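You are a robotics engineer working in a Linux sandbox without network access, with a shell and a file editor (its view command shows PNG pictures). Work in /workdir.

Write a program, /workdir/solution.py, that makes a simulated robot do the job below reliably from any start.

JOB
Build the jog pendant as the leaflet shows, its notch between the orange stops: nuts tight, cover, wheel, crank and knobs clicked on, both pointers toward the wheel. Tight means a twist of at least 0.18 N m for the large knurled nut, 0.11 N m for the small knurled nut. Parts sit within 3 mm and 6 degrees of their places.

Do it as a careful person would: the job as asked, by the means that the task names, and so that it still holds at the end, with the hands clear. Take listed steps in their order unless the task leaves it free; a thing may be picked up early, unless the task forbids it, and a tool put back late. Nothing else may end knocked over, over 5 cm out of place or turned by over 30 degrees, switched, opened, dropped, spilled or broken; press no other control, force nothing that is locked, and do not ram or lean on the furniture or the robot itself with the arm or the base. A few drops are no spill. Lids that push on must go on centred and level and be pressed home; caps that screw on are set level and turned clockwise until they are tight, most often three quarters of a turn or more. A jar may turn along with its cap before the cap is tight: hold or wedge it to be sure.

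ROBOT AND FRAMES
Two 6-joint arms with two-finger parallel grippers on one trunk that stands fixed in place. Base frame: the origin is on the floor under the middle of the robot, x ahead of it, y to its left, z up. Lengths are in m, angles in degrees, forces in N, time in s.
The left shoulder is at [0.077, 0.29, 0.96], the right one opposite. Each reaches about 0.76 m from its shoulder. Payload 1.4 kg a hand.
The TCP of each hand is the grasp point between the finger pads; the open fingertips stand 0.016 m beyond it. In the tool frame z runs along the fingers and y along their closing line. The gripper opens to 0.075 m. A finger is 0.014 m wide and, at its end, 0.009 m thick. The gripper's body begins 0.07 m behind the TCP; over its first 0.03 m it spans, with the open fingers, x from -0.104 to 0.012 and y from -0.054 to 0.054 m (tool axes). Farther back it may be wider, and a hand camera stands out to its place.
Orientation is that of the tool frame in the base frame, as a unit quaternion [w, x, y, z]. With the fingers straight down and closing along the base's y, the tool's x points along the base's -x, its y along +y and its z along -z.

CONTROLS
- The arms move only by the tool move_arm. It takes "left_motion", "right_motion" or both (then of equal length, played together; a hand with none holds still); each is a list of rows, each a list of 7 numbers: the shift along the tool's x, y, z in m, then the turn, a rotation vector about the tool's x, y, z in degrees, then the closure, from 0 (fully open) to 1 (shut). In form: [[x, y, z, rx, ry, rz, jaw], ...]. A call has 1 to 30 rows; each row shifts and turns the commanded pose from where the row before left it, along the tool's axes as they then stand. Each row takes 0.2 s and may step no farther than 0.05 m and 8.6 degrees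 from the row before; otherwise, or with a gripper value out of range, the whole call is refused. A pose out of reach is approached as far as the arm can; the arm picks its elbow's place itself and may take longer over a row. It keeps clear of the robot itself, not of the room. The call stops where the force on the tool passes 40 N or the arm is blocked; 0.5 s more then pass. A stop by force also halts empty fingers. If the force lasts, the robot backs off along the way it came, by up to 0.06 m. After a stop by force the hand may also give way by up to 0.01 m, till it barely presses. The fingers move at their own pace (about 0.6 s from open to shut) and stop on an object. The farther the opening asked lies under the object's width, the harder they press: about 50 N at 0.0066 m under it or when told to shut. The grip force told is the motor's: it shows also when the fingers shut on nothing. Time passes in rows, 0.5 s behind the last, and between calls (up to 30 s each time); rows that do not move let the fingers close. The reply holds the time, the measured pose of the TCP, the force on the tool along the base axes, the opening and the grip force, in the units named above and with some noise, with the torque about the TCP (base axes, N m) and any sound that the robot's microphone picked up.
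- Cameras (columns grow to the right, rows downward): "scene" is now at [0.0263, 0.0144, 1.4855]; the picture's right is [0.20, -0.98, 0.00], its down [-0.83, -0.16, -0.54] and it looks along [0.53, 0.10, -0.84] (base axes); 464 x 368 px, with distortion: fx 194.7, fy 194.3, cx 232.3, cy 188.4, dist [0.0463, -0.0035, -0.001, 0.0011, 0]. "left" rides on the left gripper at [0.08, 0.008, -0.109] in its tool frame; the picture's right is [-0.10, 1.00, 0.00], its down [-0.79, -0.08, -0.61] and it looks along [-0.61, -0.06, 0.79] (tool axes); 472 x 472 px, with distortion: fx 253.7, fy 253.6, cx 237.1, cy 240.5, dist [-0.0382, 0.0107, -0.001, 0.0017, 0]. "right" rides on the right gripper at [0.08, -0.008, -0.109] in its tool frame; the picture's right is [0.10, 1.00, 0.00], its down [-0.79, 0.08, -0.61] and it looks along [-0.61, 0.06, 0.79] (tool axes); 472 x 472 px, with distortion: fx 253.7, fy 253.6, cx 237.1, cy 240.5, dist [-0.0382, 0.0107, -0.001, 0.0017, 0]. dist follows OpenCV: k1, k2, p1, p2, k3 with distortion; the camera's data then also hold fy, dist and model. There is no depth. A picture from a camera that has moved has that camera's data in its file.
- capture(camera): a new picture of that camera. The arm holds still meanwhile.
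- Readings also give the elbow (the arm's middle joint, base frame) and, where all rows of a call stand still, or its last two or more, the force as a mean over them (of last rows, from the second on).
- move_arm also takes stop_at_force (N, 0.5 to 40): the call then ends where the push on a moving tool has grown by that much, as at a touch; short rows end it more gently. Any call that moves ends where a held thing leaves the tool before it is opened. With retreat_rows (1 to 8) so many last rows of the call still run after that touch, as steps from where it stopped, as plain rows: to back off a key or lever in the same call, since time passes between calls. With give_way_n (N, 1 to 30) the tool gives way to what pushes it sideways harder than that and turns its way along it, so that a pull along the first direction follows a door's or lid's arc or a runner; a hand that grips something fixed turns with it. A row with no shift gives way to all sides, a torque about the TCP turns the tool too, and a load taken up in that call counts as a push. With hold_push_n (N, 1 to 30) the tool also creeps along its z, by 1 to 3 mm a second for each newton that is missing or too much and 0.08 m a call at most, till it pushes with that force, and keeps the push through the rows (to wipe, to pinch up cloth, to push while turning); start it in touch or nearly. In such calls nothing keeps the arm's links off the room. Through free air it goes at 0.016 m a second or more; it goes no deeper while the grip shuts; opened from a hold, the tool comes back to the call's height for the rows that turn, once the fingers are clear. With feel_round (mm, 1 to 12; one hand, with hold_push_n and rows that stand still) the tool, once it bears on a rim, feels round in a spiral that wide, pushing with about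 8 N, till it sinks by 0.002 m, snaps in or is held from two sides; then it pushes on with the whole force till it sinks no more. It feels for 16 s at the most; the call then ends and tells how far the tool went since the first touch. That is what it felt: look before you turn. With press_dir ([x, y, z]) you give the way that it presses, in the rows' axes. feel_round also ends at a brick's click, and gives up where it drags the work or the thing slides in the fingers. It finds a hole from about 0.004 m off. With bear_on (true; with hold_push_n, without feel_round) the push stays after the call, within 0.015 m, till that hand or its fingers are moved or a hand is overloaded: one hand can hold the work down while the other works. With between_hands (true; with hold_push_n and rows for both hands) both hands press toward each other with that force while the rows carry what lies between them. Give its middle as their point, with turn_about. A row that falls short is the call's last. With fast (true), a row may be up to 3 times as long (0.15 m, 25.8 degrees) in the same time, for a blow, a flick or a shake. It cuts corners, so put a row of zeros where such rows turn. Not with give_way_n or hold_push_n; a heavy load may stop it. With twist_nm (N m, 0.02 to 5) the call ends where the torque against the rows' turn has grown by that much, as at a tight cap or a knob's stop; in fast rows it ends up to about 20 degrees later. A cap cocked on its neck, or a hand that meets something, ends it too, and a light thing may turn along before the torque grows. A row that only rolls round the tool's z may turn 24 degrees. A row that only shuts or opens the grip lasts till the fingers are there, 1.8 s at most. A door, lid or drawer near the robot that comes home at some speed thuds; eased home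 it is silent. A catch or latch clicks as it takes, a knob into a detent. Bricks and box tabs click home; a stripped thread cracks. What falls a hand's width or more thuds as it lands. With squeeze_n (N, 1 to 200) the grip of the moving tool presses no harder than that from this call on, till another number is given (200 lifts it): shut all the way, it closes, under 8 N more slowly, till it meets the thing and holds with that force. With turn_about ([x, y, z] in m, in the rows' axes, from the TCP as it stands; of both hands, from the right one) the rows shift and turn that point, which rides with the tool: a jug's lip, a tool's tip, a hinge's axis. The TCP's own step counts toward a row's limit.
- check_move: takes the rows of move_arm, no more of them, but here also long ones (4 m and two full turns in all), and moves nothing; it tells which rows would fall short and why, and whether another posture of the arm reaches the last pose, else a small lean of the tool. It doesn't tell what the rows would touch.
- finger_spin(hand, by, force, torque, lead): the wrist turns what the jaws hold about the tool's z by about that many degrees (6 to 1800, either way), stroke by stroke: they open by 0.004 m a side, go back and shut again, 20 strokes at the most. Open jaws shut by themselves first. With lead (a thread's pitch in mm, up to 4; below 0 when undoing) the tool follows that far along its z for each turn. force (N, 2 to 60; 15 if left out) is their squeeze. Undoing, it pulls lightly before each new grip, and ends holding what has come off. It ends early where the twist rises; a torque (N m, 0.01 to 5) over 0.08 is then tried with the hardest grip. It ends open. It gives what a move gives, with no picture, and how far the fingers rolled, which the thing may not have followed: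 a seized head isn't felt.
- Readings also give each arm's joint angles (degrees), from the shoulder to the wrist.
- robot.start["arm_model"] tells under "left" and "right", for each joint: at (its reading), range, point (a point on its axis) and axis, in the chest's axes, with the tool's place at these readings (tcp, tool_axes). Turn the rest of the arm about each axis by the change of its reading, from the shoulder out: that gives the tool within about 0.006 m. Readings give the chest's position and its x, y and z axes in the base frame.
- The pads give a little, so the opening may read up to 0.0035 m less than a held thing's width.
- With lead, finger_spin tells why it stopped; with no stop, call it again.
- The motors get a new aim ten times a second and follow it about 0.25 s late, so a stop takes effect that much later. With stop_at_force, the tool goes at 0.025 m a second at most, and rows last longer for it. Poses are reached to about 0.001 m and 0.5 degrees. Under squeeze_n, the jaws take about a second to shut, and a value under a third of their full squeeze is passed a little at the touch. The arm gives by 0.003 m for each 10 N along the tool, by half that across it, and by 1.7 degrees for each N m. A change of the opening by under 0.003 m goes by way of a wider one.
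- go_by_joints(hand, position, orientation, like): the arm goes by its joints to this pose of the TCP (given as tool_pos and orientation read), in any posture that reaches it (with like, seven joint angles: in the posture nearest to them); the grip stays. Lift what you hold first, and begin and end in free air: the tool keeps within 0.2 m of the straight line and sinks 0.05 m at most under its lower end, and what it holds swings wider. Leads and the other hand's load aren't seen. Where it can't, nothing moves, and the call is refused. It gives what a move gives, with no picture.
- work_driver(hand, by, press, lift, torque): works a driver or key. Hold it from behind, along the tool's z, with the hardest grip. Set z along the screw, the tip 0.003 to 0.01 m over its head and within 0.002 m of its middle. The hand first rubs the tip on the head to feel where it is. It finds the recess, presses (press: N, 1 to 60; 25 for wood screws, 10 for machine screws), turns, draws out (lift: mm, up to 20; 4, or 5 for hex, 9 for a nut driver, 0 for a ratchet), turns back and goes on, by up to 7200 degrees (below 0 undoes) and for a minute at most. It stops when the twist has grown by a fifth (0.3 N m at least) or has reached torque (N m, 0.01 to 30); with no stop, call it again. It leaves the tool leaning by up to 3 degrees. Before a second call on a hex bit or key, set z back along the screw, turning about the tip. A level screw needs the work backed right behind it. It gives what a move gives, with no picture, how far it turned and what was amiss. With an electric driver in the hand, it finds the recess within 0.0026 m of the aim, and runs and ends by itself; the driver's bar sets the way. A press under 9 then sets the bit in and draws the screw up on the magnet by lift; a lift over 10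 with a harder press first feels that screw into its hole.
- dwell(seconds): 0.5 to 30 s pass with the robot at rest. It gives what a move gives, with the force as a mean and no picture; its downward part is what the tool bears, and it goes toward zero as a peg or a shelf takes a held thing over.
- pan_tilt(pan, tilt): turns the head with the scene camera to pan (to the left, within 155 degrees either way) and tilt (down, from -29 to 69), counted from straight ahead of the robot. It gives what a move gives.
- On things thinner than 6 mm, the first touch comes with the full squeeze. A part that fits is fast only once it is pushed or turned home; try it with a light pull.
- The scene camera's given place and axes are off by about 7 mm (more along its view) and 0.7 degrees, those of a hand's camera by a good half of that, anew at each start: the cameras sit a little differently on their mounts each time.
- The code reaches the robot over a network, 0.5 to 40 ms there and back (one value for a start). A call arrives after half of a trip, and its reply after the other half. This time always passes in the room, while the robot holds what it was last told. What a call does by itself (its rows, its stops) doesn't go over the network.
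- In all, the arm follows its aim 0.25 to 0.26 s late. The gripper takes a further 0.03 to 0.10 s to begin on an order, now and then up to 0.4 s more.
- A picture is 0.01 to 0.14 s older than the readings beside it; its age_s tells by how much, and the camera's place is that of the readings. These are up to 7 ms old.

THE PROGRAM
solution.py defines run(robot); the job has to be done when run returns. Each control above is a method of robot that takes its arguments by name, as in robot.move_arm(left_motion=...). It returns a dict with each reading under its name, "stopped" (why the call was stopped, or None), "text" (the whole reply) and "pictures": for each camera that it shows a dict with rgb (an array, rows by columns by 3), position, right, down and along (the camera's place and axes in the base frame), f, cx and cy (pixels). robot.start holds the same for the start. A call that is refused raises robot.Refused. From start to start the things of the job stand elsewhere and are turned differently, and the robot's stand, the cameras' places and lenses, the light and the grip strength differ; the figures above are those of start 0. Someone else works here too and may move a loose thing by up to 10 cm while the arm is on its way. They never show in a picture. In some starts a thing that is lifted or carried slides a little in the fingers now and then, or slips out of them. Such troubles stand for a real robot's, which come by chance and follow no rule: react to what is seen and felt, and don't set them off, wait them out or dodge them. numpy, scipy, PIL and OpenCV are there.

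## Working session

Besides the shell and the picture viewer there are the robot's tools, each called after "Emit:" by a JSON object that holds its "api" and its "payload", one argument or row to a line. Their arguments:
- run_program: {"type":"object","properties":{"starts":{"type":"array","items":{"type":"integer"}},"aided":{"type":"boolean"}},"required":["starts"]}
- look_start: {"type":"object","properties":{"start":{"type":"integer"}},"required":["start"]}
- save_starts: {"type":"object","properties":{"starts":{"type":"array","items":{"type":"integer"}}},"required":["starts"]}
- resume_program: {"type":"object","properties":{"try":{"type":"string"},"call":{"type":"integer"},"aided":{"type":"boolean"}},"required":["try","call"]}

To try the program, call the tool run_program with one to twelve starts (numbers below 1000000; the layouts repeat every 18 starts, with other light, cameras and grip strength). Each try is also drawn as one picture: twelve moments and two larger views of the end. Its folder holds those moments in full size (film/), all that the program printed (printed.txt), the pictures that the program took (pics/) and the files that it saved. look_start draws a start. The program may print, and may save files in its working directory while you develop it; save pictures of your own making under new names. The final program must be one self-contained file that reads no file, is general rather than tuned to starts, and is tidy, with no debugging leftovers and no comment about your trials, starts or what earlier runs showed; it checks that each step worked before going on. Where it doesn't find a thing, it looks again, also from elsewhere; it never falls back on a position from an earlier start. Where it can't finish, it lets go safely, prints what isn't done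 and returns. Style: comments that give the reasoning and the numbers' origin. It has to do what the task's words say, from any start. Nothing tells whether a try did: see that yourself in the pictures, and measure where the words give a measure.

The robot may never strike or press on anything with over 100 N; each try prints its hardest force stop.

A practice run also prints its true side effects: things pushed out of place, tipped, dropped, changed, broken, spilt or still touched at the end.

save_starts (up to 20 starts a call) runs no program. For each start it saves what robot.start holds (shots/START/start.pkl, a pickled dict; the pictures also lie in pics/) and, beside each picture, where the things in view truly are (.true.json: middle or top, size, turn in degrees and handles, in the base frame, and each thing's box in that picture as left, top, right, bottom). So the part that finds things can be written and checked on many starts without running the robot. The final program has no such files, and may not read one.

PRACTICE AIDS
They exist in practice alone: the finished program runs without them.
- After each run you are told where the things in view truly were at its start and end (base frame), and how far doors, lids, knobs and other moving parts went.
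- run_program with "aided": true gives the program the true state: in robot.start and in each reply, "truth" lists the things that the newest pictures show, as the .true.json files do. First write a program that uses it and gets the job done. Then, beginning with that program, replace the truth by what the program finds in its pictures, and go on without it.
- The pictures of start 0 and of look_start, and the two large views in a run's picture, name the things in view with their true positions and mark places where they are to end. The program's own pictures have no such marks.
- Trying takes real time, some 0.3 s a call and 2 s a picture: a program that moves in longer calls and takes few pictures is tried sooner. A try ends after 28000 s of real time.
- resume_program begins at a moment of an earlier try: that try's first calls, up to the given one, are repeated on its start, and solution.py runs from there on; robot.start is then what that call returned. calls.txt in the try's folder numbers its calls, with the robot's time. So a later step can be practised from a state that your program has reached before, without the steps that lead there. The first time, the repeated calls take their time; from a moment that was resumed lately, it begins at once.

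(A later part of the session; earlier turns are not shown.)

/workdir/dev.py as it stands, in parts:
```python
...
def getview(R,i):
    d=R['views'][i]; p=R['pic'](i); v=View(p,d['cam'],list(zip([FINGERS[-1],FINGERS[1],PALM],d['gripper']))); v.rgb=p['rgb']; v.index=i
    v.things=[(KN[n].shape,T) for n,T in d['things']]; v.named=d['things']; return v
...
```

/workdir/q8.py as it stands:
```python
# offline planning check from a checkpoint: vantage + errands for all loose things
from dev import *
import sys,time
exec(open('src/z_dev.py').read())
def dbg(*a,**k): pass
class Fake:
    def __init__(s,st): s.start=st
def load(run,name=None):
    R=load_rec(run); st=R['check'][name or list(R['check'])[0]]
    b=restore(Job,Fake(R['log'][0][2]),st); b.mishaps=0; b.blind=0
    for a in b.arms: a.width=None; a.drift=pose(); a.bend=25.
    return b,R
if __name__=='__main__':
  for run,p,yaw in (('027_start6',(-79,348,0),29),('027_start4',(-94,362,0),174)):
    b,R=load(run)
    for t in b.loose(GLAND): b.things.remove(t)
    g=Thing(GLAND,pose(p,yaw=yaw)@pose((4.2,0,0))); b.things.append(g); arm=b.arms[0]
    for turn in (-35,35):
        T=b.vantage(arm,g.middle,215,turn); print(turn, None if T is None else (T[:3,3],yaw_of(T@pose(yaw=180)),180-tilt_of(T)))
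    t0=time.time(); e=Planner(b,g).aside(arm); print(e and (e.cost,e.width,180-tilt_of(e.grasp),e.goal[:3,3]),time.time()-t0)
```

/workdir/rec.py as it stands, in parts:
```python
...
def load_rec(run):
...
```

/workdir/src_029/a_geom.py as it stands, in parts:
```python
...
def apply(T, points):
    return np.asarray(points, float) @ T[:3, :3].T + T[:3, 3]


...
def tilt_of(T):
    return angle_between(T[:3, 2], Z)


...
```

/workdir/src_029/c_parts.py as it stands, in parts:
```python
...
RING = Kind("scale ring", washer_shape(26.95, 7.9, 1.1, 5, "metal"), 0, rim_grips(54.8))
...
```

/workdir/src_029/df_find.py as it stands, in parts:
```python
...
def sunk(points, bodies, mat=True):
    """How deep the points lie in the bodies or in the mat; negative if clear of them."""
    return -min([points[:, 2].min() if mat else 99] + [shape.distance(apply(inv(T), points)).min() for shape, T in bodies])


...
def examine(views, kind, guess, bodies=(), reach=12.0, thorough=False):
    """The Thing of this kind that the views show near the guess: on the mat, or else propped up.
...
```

View /workdir/v/a.png

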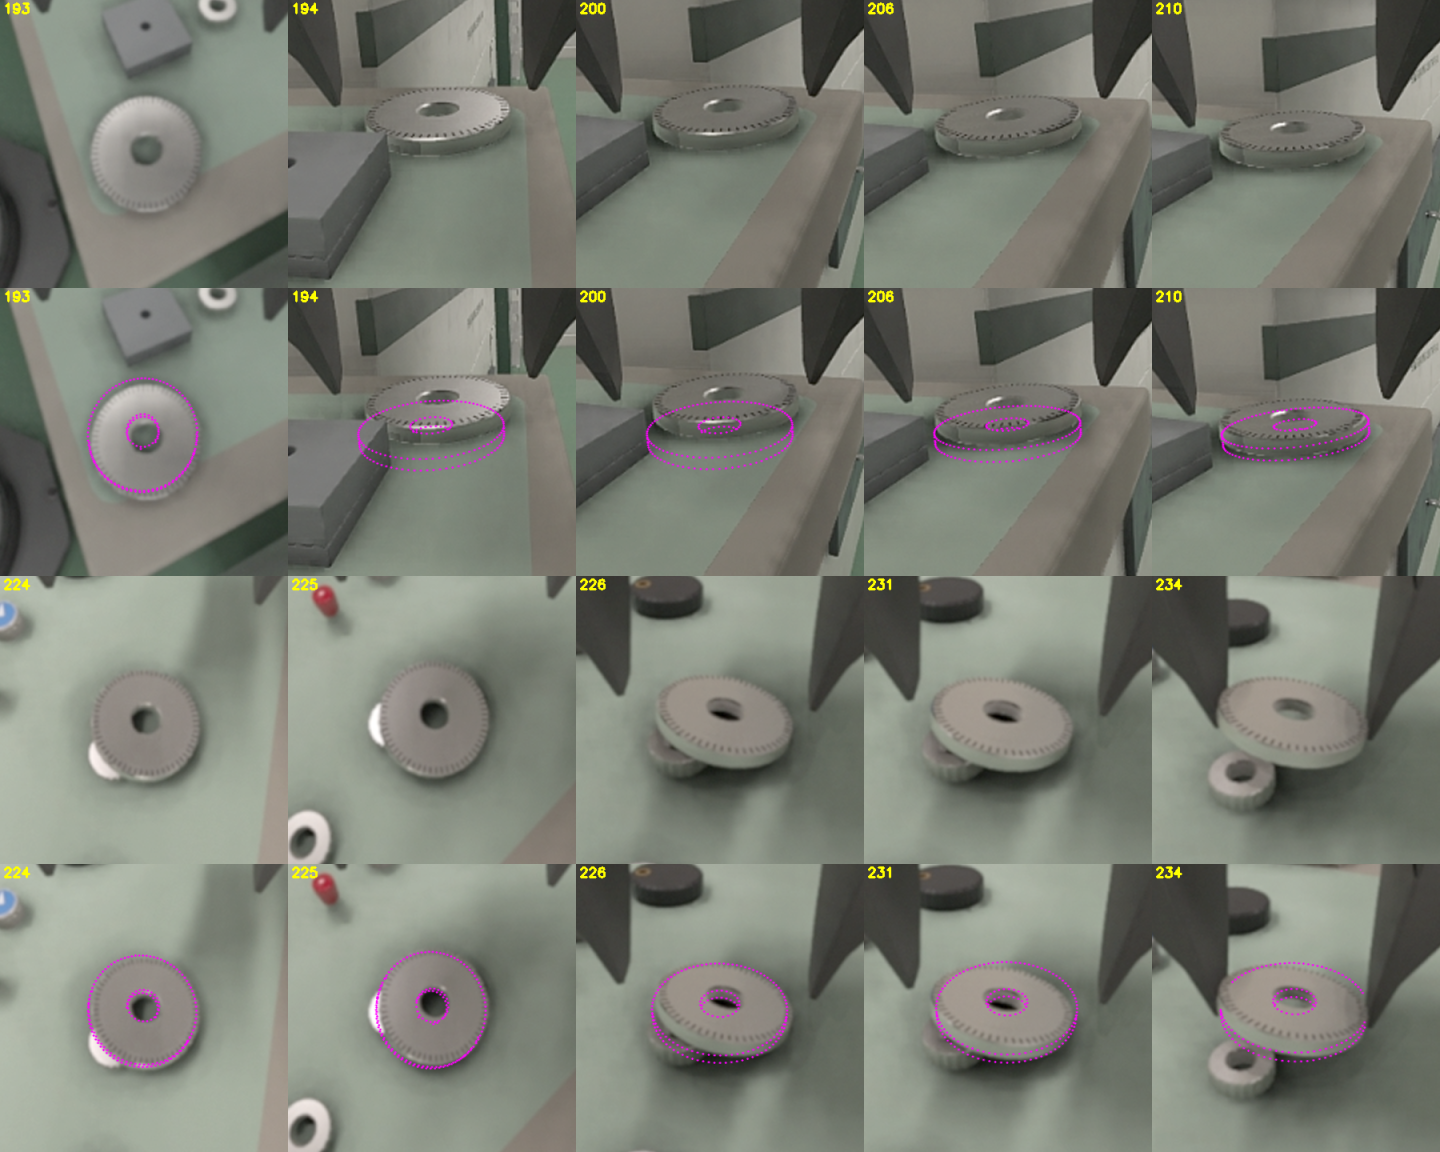

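```bash
cd /workdir; sed -n '/^def locate/,$p' src/d_view.py; sed -n '/^class Thing/,/^class Plan/p' src/df_find.py; sed -n '/^def best_views/,$p' src/df_find.py | head -190
```

```text
class Thing:
    """A thing on the bench: its pose, and how well the pictures showed it."""

    def __init__(self, kind, T, quality=0.0):
        self.kind, self.T, self.quality = kind, T, quality
        self.fixed = False      # part of the assembly

    @property
    def body(self):
        return self.kind.shape, self.T

    @property
    def middle(self):
        return apply(self.T, self.kind.middle)

    @property
    def corners(self):
        return apply(self.T, self.kind.shape.corners)

    def clashes(self, other):
        """Whether the two would have to be inside each other."""
        for a, b in ((self, other), (other, self)):
            points = np.vstack([a.middle] + [apply(a.T, spots) for _, spots in a.kind.shape.paints])
            planes = b.kind.envelope
            depth = -(apply(inv(b.T), points) @ planes[:, :3].T + planes[:, 3]).max(axis=1)
            if depth[0] > 0.5 or (depth > -1).mean() > 0.4:
                return True
        return False


FLAT = spread(5, 5, 1.2, 0.4, 0.4, 6)       # a thing that stands on the mat
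PROPPED = spread(5, 5, 5, 8, 8, 6)          # a thing that lies on another


def on_mat(kind, T):
    return shifted(T, -Z * apply(T, kind.shape.corners)[:, 2].min())


def levelled(kind, T):
    """The nearest pose in which the thing lies on the mat without a prop."""
    up = min(kind.stances, key=lambda stance: abs(tilt_of(stance) - tilt_of(T)))[2, :3]
    return on_mat(kind, pose(T[:3, 3], swing(T[:3, :3] @ up, Z) @ T[:3, :3]))


def lies_flat(kind, T):
    off = gap(levelled(kind, T), T)
    return abs(off[2]) < 3.5 and np.linalg.norm(off[3:]) < 3


def turned(kind, T, axis_angle):
    """T turned about the thing's middle."""
    middle = apply(T, kind.middle)
    return pose(middle, rot(axis_angle)) @ shifted(T, -middle)


def leaning(kind, T, most):
    """The pose leant every way by up to the most, in steps that move the thing's rim by 6 to 10 mm."""
    steps = np.clip(600 / np.ptp(kind.shape.corners, axis=0)[1::-1] * 2, 7, 12)
    leans = grid(*[np.arange(-min(4, most // step), min(4, most // step) + 1) * step for step in steps], [0])
    return [turned(kind, T, rot(Z * yaw_of(T)) @ lean) for lean in leans if 0 < np.linalg.norm(lean) <= most]


def examine(views, kind, guess, bodies=(), reach=12.0, thorough=False):
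    """The Thing of this kind that the views show near the guess: on the mat, or else propped up.

    A thorough look tries more poses, and takes the bodies for all that the thing could be propped on.
    """
    def best_of(poses, prior, tries=3, search=4):
        skin = kind.skin if kind.may_lean or thorough else None
        fit = locate(views, kind.shape, poses, prior, reach, bodies, tries, search=search, skin=skin)
        if 0.15 < fit.quality < 0.45 and any(view.slack(guess[:3, 3]) > 1 for view in views[1:]):       # they may disagree
            alone = locate(views[:1], kind.shape, poses if prior is FLAT else [fit.T], prior, reach, bodies, skin=skin)
            alone.quality -= 0.07
            fit = max(fit, alone, key=lambda fit: fit.quality)
        if prior is PROPPED:
            skin = apply(fit.T, kind.skin)
            afloat = (tilt_of(fit.T) > 5 or skin[:, 2].min() > 3) and sunk(skin, bodies, mat=False) < -4
            fit.quality -= 0.015 + thorough * afloat * (0.04 if kind.radius > 25 else 0.15)     # a large one may hide it
        return fit

    def turns_of(T):
        if kind.turn == 0 and tilt_of(T) < 45:
            return [T]
        yaws = np.arange(0, kind.turn if tilt_of(T) < 45 else 360, 180 if kind.radius > 50 else 15)
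        return [turned(kind, T, Z * (yaw + d)) for yaw in yaws for d in ((-4, 0, 4) if kind.radius > 50 else (0,))]

    def best():
        return max([flat] + propped, key=lambda fit: fit.quality)

    flat, propped = best_of(turns_of(levelled(kind, guess)), FLAT), []
    if not lies_flat(kind, guess):
        propped.append(best_of([guess] if kind.may_lean or thorough else turns_of(guess), PROPPED))
    if best().quality > 0.15 and (kind.may_lean or thorough and best().quality < 0.5) and tilt_of(flat.T) < 45:
        base = best().T if best().quality > 0.3 else guess
        level = pose(base[:3, 3], yaw=yaw_of(base))
        leant = [T for flip in range(0, 181 if kind.radius > 50 and thorough else 1, 180)
                 for T in leaning(kind, level @ pose(yaw=flip), 50 if thorough else 36)]
        propped.append(best_of([shifted(on_mat(kind, level), Z * z) for z in (8, 13, 17)], PROPPED))
        propped.append(best_of([on_mat(kind, T) for T in leant] + leant * int(level[2, 3] > 10), PROPPED, 5, search=6))
    # What seems to lie a little inside its support is nearer to the camera than it looks.
    fit = best()
    nearer = unit(views[0].eye - fit.T[:3, 3]) * np.clip(sunk(apply(fit.T, kind.skin), bodies), 0, 3) * (fit is not flat)
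    return Thing(kind, shifted(fit.T, nearer), fit.quality)


def mat_round(views, thing, bodies):
    """The share of the thing's outline beside which the mat shows."""
    halo, shows = halo_of(thing.corners, 0), []
    for view in views:
        seen = view.sees(halo, bodies, [thing.body])
        shows += list(sample(view.colour("mat"), view.pixels(halo)[None])[0, seen] / 255)
    return (np.sum(shows) + 1) / (len(shows) + 2)


def best_views(views, kind, T, bodies, count, least=0.45):
    """The views that show most of the thing, and at least that share of it: near ones, from different sides."""
    spots = apply(T, np.vstack([spots for _, spots in kind.shape.paints] + [kind.shape.points[::7]]))
    rays = np.array([view.eye - T[:3, 3] for view in views])
    shares, distances = np.array([view.sees(spots, bodies).mean() for view in views]), np.linalg.norm(rays, axis=1)
    worth = shares ** 3 / distances * (shares >= least) * (distances < 400)
    worth[worth < worth.max() / 3], chosen = 0, []
    while len(chosen) < count and worth.any():
        chosen.append(worth.argmax())
        worth *= np.minimum(1, np.linalg.norm(unit(rays) - unit(rays[chosen[-1]]), axis=1) / 0.4)
    return [views[k] for k in chosen]


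def identify(plan, wanted, known, floors=(0,)):
    """The things of the wanted kinds (a kind is listed once for each) that the plan's views show at these heights."""
    found, wanted, candidates, bodies = [], list(wanted), [], [thing.body for thing in known]

    def judge(kind, T, thorough=False):
        views = best_views(plan.views, kind, T, bodies, 2)
        thing = examine(views, kind, T, bodies, thorough=thorough) if views else Thing(kind, T)
        # A real thing has some mat round it, unlike its drawing on the leaflet or a patch of a larger thing.
        thing.quality *= min(1.0, 0.6 + mat_round(views, thing, bodies) + 0.4 * thorough * (thing.middle[2] > 25))
        return thing

    for kind in dict.fromkeys(wanted):
        guesses = [T for floor, stance in itertools.product(floors, kind.stances)
                   for T in plan.proposals(kind, shifted(stance, Z * floor), wanted.count(kind) + 3)]
        judged = [judge(kind, T) for T in guesses if len(floors) > 1 or not any(map(Thing(kind, T).clashes, known))]
        judged.sort(key=lambda thing: -thing.quality)
        if len(floors) > 1 and kind.grips:      # it is a stray, which may lie anyhow
            judged = [judge(kind, thing.T, True) for thing in judged[:3] if thing.quality > 0.15]
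        candidates += judged
    for thing in sorted(candidates, key=lambda thing: -thing.quality):
        if thing.quality > 0.36 and thing.kind in wanted and not any(map(thing.clashes, known + found)):
            wanted.remove(thing.kind)
            found.append(thing)
    return found


def pointer_turn(view, T):
    """The turn that lays a blurred white triangle best on the knob's pointer, whose edges are too short to fit."""
    rim = view.pixels(apply(T, [rot(Z * angle) @ (7.2, 0, 15.8) for angle in range(0, 360, 15)]))
    top = cv2.fillConvexPoly(np.zeros(view.image.shape[:2], np.uint8), np.int32(rim.round()), 1) > 0
    uv, (red, _, blue) = np.argwhere(top)[:, ::-1], view.image[top].T
    whiteness = red / (blue + 1)

    def misfit(move):
        corners = view.pixels(apply(T @ pose((*move[:2], 0), yaw=move[2]), POINTER))
        inward = unit(np.roll(corners, -1, axis=0) - corners)[:, ::-1] * (-1, 1)
        inside = ndtr(((uv[:, None] - corners) * inward).sum(axis=2) / 1.1)      # the lens blurs by 1.1 px
        triangle = np.maximum(inside[:, 0] + inside[:, 1] - 1, 0) * inside[:, 2]
        terms = np.c_[triangle, np.ones(len(uv)), uv - uv.mean(axis=0)]
        weights = np.linalg.lstsq(terms, whiteness, rcond=None)[0]
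        return terms @ (np.maximum(weights[0], 0), *weights[1:]) - whiteness

    start = min((vec(0, 0, yaw) for yaw in range(-180, 180, 15)), key=lambda move: misfit(move).var())
    fit = least_squares(misfit, start, x_scale=(1, 1, 10), max_nfev=20)
    return fit.x[2] if fit.fun.var() < 0.35 * whiteness.var() else None


def eyelet_turn(view, T):
    """The turn that lays the wheel's eyelet best on the brass in the picture."""
    turns, (_, spots) = np.arange(-25, 25.1, 0.5), WHEEL.shape.paints[-1]
    uv = view.pixels(np.array([apply(T @ pose(yaw=turn), spots) for turn in turns]))
    brass = np.float32(view.tone[..., 2])
    warmth = sample(brass, uv).mean(axis=1)
    weights = np.maximum(0, warmth - (0.7 * warmth.max() + 0.3 * warmth.min()))
    return weights @ turns / weights.sum() if warmth.max() > 0.25 else None


def trued(views, thing, bodies):
    """The pose of a wheel or knob turned to agree with its mark, which the fit of its whole outline hardly heeds."""
    if thing.kind not in (WHEEL, KNOB):
        return thing.T
    mark, turn_of = (POINTER, pointer_turn) if thing.kind is KNOB else (WHEEL.shape.paints[-1][1], eyelet_turn)
    turns = []
    for view in views:
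        fit = fit_edges([view], [(thing.kind.shape, pose())], thing.T, spread(2, 2, 2, 0.5, 0.5, 0.5), bodies)
        steep = angle_between(view.eye - thing.middle, thing.T[:3, 2]) < 52
        if fit.support > 0.35 and steep and view.sees(apply(fit.T, mark), bodies).all():
            turns.append(turn_of(view, fit.T))
    turns = [turn for turn in turns if turn is not None]
    dbg("trued", thing.kind.name, vec(*turns), quiet=True)
    return thing.T @ pose(yaw=np.mean(turns) if turns else 0)
def best_views(views, kind, T, bodies, count, least=0.45):
    """The views that show most of the thing, and at least that share of it: near ones, from different sides."""
    spots = apply(T, np.vstack([spots for _, spots in kind.shape.paints] + [kind.shape.points[::7]]))
    rays = np.array([view.eye - T[:3, 3] for view in views])
    shares, distances = np.array([view.sees(spots, bodies).mean() for view in views]), np.linalg.norm(rays, axis=1)
    worth = shares ** 3 / distances * (shares >= least) * (distances < 400)
    worth[worth < worth.max() / 3], chosen = 0, []
    while len(chosen) < count and worth.any():
        chosen.append(worth.argmax())
        worth *= np.minimum(1, np.linalg.norm(unit(rays) - unit(rays[chosen[-1]]), axis=1) / 0.4)
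    return [views[k] for k in chosen]


def identify(plan, wanted, known, floors=(0,)):
    """The things of the wanted kinds (a kind is listed once for each) that the plan's views show at these heights."""
    found, wanted, candidates, bodies = [], list(wanted), [], [thing.body for thing in known]

    def judge(kind, T, thorough=False):
        views = best_views(plan.views, kind, T, bodies, 2)
        thing = examine(views, kind, T, bodies, thorough=thorough) if views else Thing(kind, T)
        # A real thing has some mat round it, unlike its drawing on the leaflet or a patch of a larger thing.
        thing.quality *= min(1.0, 0.6 + mat_round(views, thing, bodies) + 0.4 * thorough * (thing.middle[2] > 25))
        return thing

    for kind in dict.fromkeys(wanted):
        guesses = [T for floor, stance in itertools.product(floors, kind.stances)
                   for T in plan.proposals(kind, shifted(stance, Z * floor), wanted.count(kind) + 3)]
        judged = [judge(kind, T) for T in guesses if len(floors) > 1 or not any(map(Thing(kind, T).clashes, known))]
        judged.sort(key=lambda thing: -thing.quality)
        if len(floors) > 1 and kind.grips:      # it is a stray, which may lie anyhow
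            judged = [judge(kind, thing.T, True) for thing in judged[:3] if thing.quality > 0.15]
        candidates += judged
    for thing in sorted(candidates, key=lambda thing: -thing.quality):
        if thing.quality > 0.36 and thing.kind in wanted and not any(map(thing.clashes, known + found)):
            wanted.remove(thing.kind)
            found.append(thing)
    return found


def pointer_turn(view, T):
    """The turn that lays a blurred white triangle best on the knob's pointer, whose edges are too short to fit."""
    rim = view.pixels(apply(T, [rot(Z * angle) @ (7.2, 0, 15.8) for angle in range(0, 360, 15)]))
    top = cv2.fillConvexPoly(np.zeros(view.image.shape[:2], np.uint8), np.int32(rim.round()), 1) > 0
    uv, (red, _, blue) = np.argwhere(top)[:, ::-1], view.image[top].T
    whiteness = red / (blue + 1)

    def misfit(move):
        corners = view.pixels(apply(T @ pose((*move[:2], 0), yaw=move[2]), POINTER))
        inward = unit(np.roll(corners, -1, axis=0) - corners)[:, ::-1] * (-1, 1)
        inside = ndtr(((uv[:, None] - corners) * inward).sum(axis=2) / 1.1)      # the lens blurs by 1.1 px
        triangle = np.maximum(inside[:, 0] + inside[:, 1] - 1, 0) * inside[:, 2]
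        terms = np.c_[triangle, np.ones(len(uv)), uv - uv.mean(axis=0)]
        weights = np.linalg.lstsq(terms, whiteness, rcond=None)[0]
        return terms @ (np.maximum(weights[0], 0), *weights[1:]) - whiteness

    start = min((vec(0, 0, yaw) for yaw in range(-180, 180, 15)), key=lambda move: misfit(move).var())
    fit = least_squares(misfit, start, x_scale=(1, 1, 10), max_nfev=20)
    return fit.x[2] if fit.fun.var() < 0.35 * whiteness.var() else None


def eyelet_turn(view, T):
    """The turn that lays the wheel's eyelet best on the brass in the picture."""
    turns, (_, spots) = np.arange(-25, 25.1, 0.5), WHEEL.shape.paints[-1]
    uv = view.pixels(np.array([apply(T @ pose(yaw=turn), spots) for turn in turns]))
    brass = np.float32(view.tone[..., 2])
    warmth = sample(brass, uv).mean(axis=1)
    weights = np.maximum(0, warmth - (0.7 * warmth.max() + 0.3 * warmth.min()))
    return weights @ turns / weights.sum() if warmth.max() > 0.25 else None


def trued(views, thing, bodies):
    """The pose of a wheel or knob turned to agree with its mark, which the fit of its whole outline hardly heeds."""
    if thing.kind not in (WHEEL, KNOB):
        return thing.T
    mark, turn_of = (POINTER, pointer_turn) if thing.kind is KNOB else (WHEEL.shape.paints[-1][1], eyelet_turn)
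    turns = []
    for view in views:
        fit = fit_edges([view], [(thing.kind.shape, pose())], thing.T, spread(2, 2, 2, 0.5, 0.5, 0.5), bodies)
        steep = angle_between(view.eye - thing.middle, thing.T[:3, 2]) < 52
        if fit.support > 0.35 and steep and view.sees(apply(fit.T, mark), bodies).all():
            turns.append(turn_of(view, fit.T))
    turns = [turn for turn in turns if turn is not None]
    dbg("trued", thing.kind.name, vec(*turns), quiet=True)
    return thing.T @ pose(yaw=np.mean(turns) if turns else 0)
```

```bash
cd /workdir; sed -n '/^def sunk/,/^def find_cradle/p' src/d*.py | head -60; grep -n "def slack" -A8 src/d_view.py; cat > q28.py <<'E'
from q8 import *
np.set_printoptions(precision=1,suppress=True,linewidth=200)
R=load_rec('029_start8'); V={i:getview(R,i) for i in (224,225,226)}
v=V[224]; j=[i for i,(n,T) in enumerate(v.named) if n=='scale ring'][0]; bodies=v.things[:j]+v.things[j+1:]
print([(n,T[:3,3]) for n,T in v.named if 'nut' in n])
import dev
_loc=locate
def locate(*a,**k):
    f=_loc(*a,**k); print('   ',len(a[0]),'%.2f'%f.quality,f.T[:3,3],'%.0f'%tilt_of(f.T),'%.1f'%sunk(apply(f.T,RING.skin),bodies,mat=False)); return f
examine.__globals__['locate']=locate
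for ids in ((225,224),(226,225,224)):
    t=examine([V[i] for i in ids],RING,v.named[j][1],bodies,9,True); print(ids,t.quality,t.T[:3,3],tilt_of(t.T))
E
python3 q28.py
```

```text
def sunk(points, bodies, mat=True):
    """How deep the points lie in the bodies or in the mat; negative if clear of them."""
    return -min([points[:, 2].min() if mat else 99] + [shape.distance(apply(inv(T), points)).min() for shape, T in bodies])


def locate(views, shape, poses, prior, reach, bodies=(), tries=3, mean=None, search=4.0, riders=(), skin=None):
    """The best fit of a shape, and the riders fixed to it, near one of the poses; with its quality (0 to about 0.7)."""
    best, members = Fit(poses[0]), [(shape, pose()), *riders]
    for T in best_matches(views, members, poses, reach, bodies)[:tries]:
        fit = fit_edges(views, members, T, prior, bodies, search, mean)
        if fit.count:
            own = [(s, fit.T @ M) for s, M in members]
            colours = np.mean([colour_scores(view, own, bodies)[0] for view in views])
            fit.quality = fit.support * np.sqrt(colours) - 0.01 * fit.slip
            if skin is not None:
                fit.quality -= 0.03 * max(0.0, sunk(apply(fit.T, skin), bodies) - 2.5)
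        if fit.quality > best.quality:
            best = fit
    return best


def find_cradle(view):
50:    def slack(self, point):
51-        """Pixels by which it may disagree with another there: the arm's readings are only good to 2 mm."""
52-        return np.clip(np.linalg.norm(point[:2]) / 50 - 1.5, 0.3, 2.5) if self.anchored else 2.5
53-
54-    @property
55-    def eye(self):
56-        return self.cam[:3, 3]
57-
58-    def pixels(self, points):
[('small nut', array([ -16.3, -311.2,    0.1])), ('large nut', array([  -0.6, -209.2,   -0.1]))]
    2 0.53 [  60.  -305.1    0.8] 0 -22.4
    2 0.55 [  59.6 -304.9    3.3] 8 -25.6
    2 0.55 [  59.7 -304.9    2.9] 7 -25.0
    2 0.54 [  59.6 -304.9    3. ] 7 -25.2
(225, 224) 0.5305982381580362 [  60.  -305.1    0.8] 0.13862313616911934
    3 0.47 [  59.4 -306.6    0.6] 1 -23.4
    3 0.52 [  58.7 -307.1    4.4] 12 -28.3
    3 0.42 [  59.4 -307.3    4.8] 4 -27.2
    1 0.43 [  59.3 -307.5    5.3] 7 -28.4
    3 0.52 [  58.6 -307.1    4.4] 12 -28.2
(226, 225, 224) 0.4692080133838738 [  57.9 -307.4    5.1] 11.748955295922146
```

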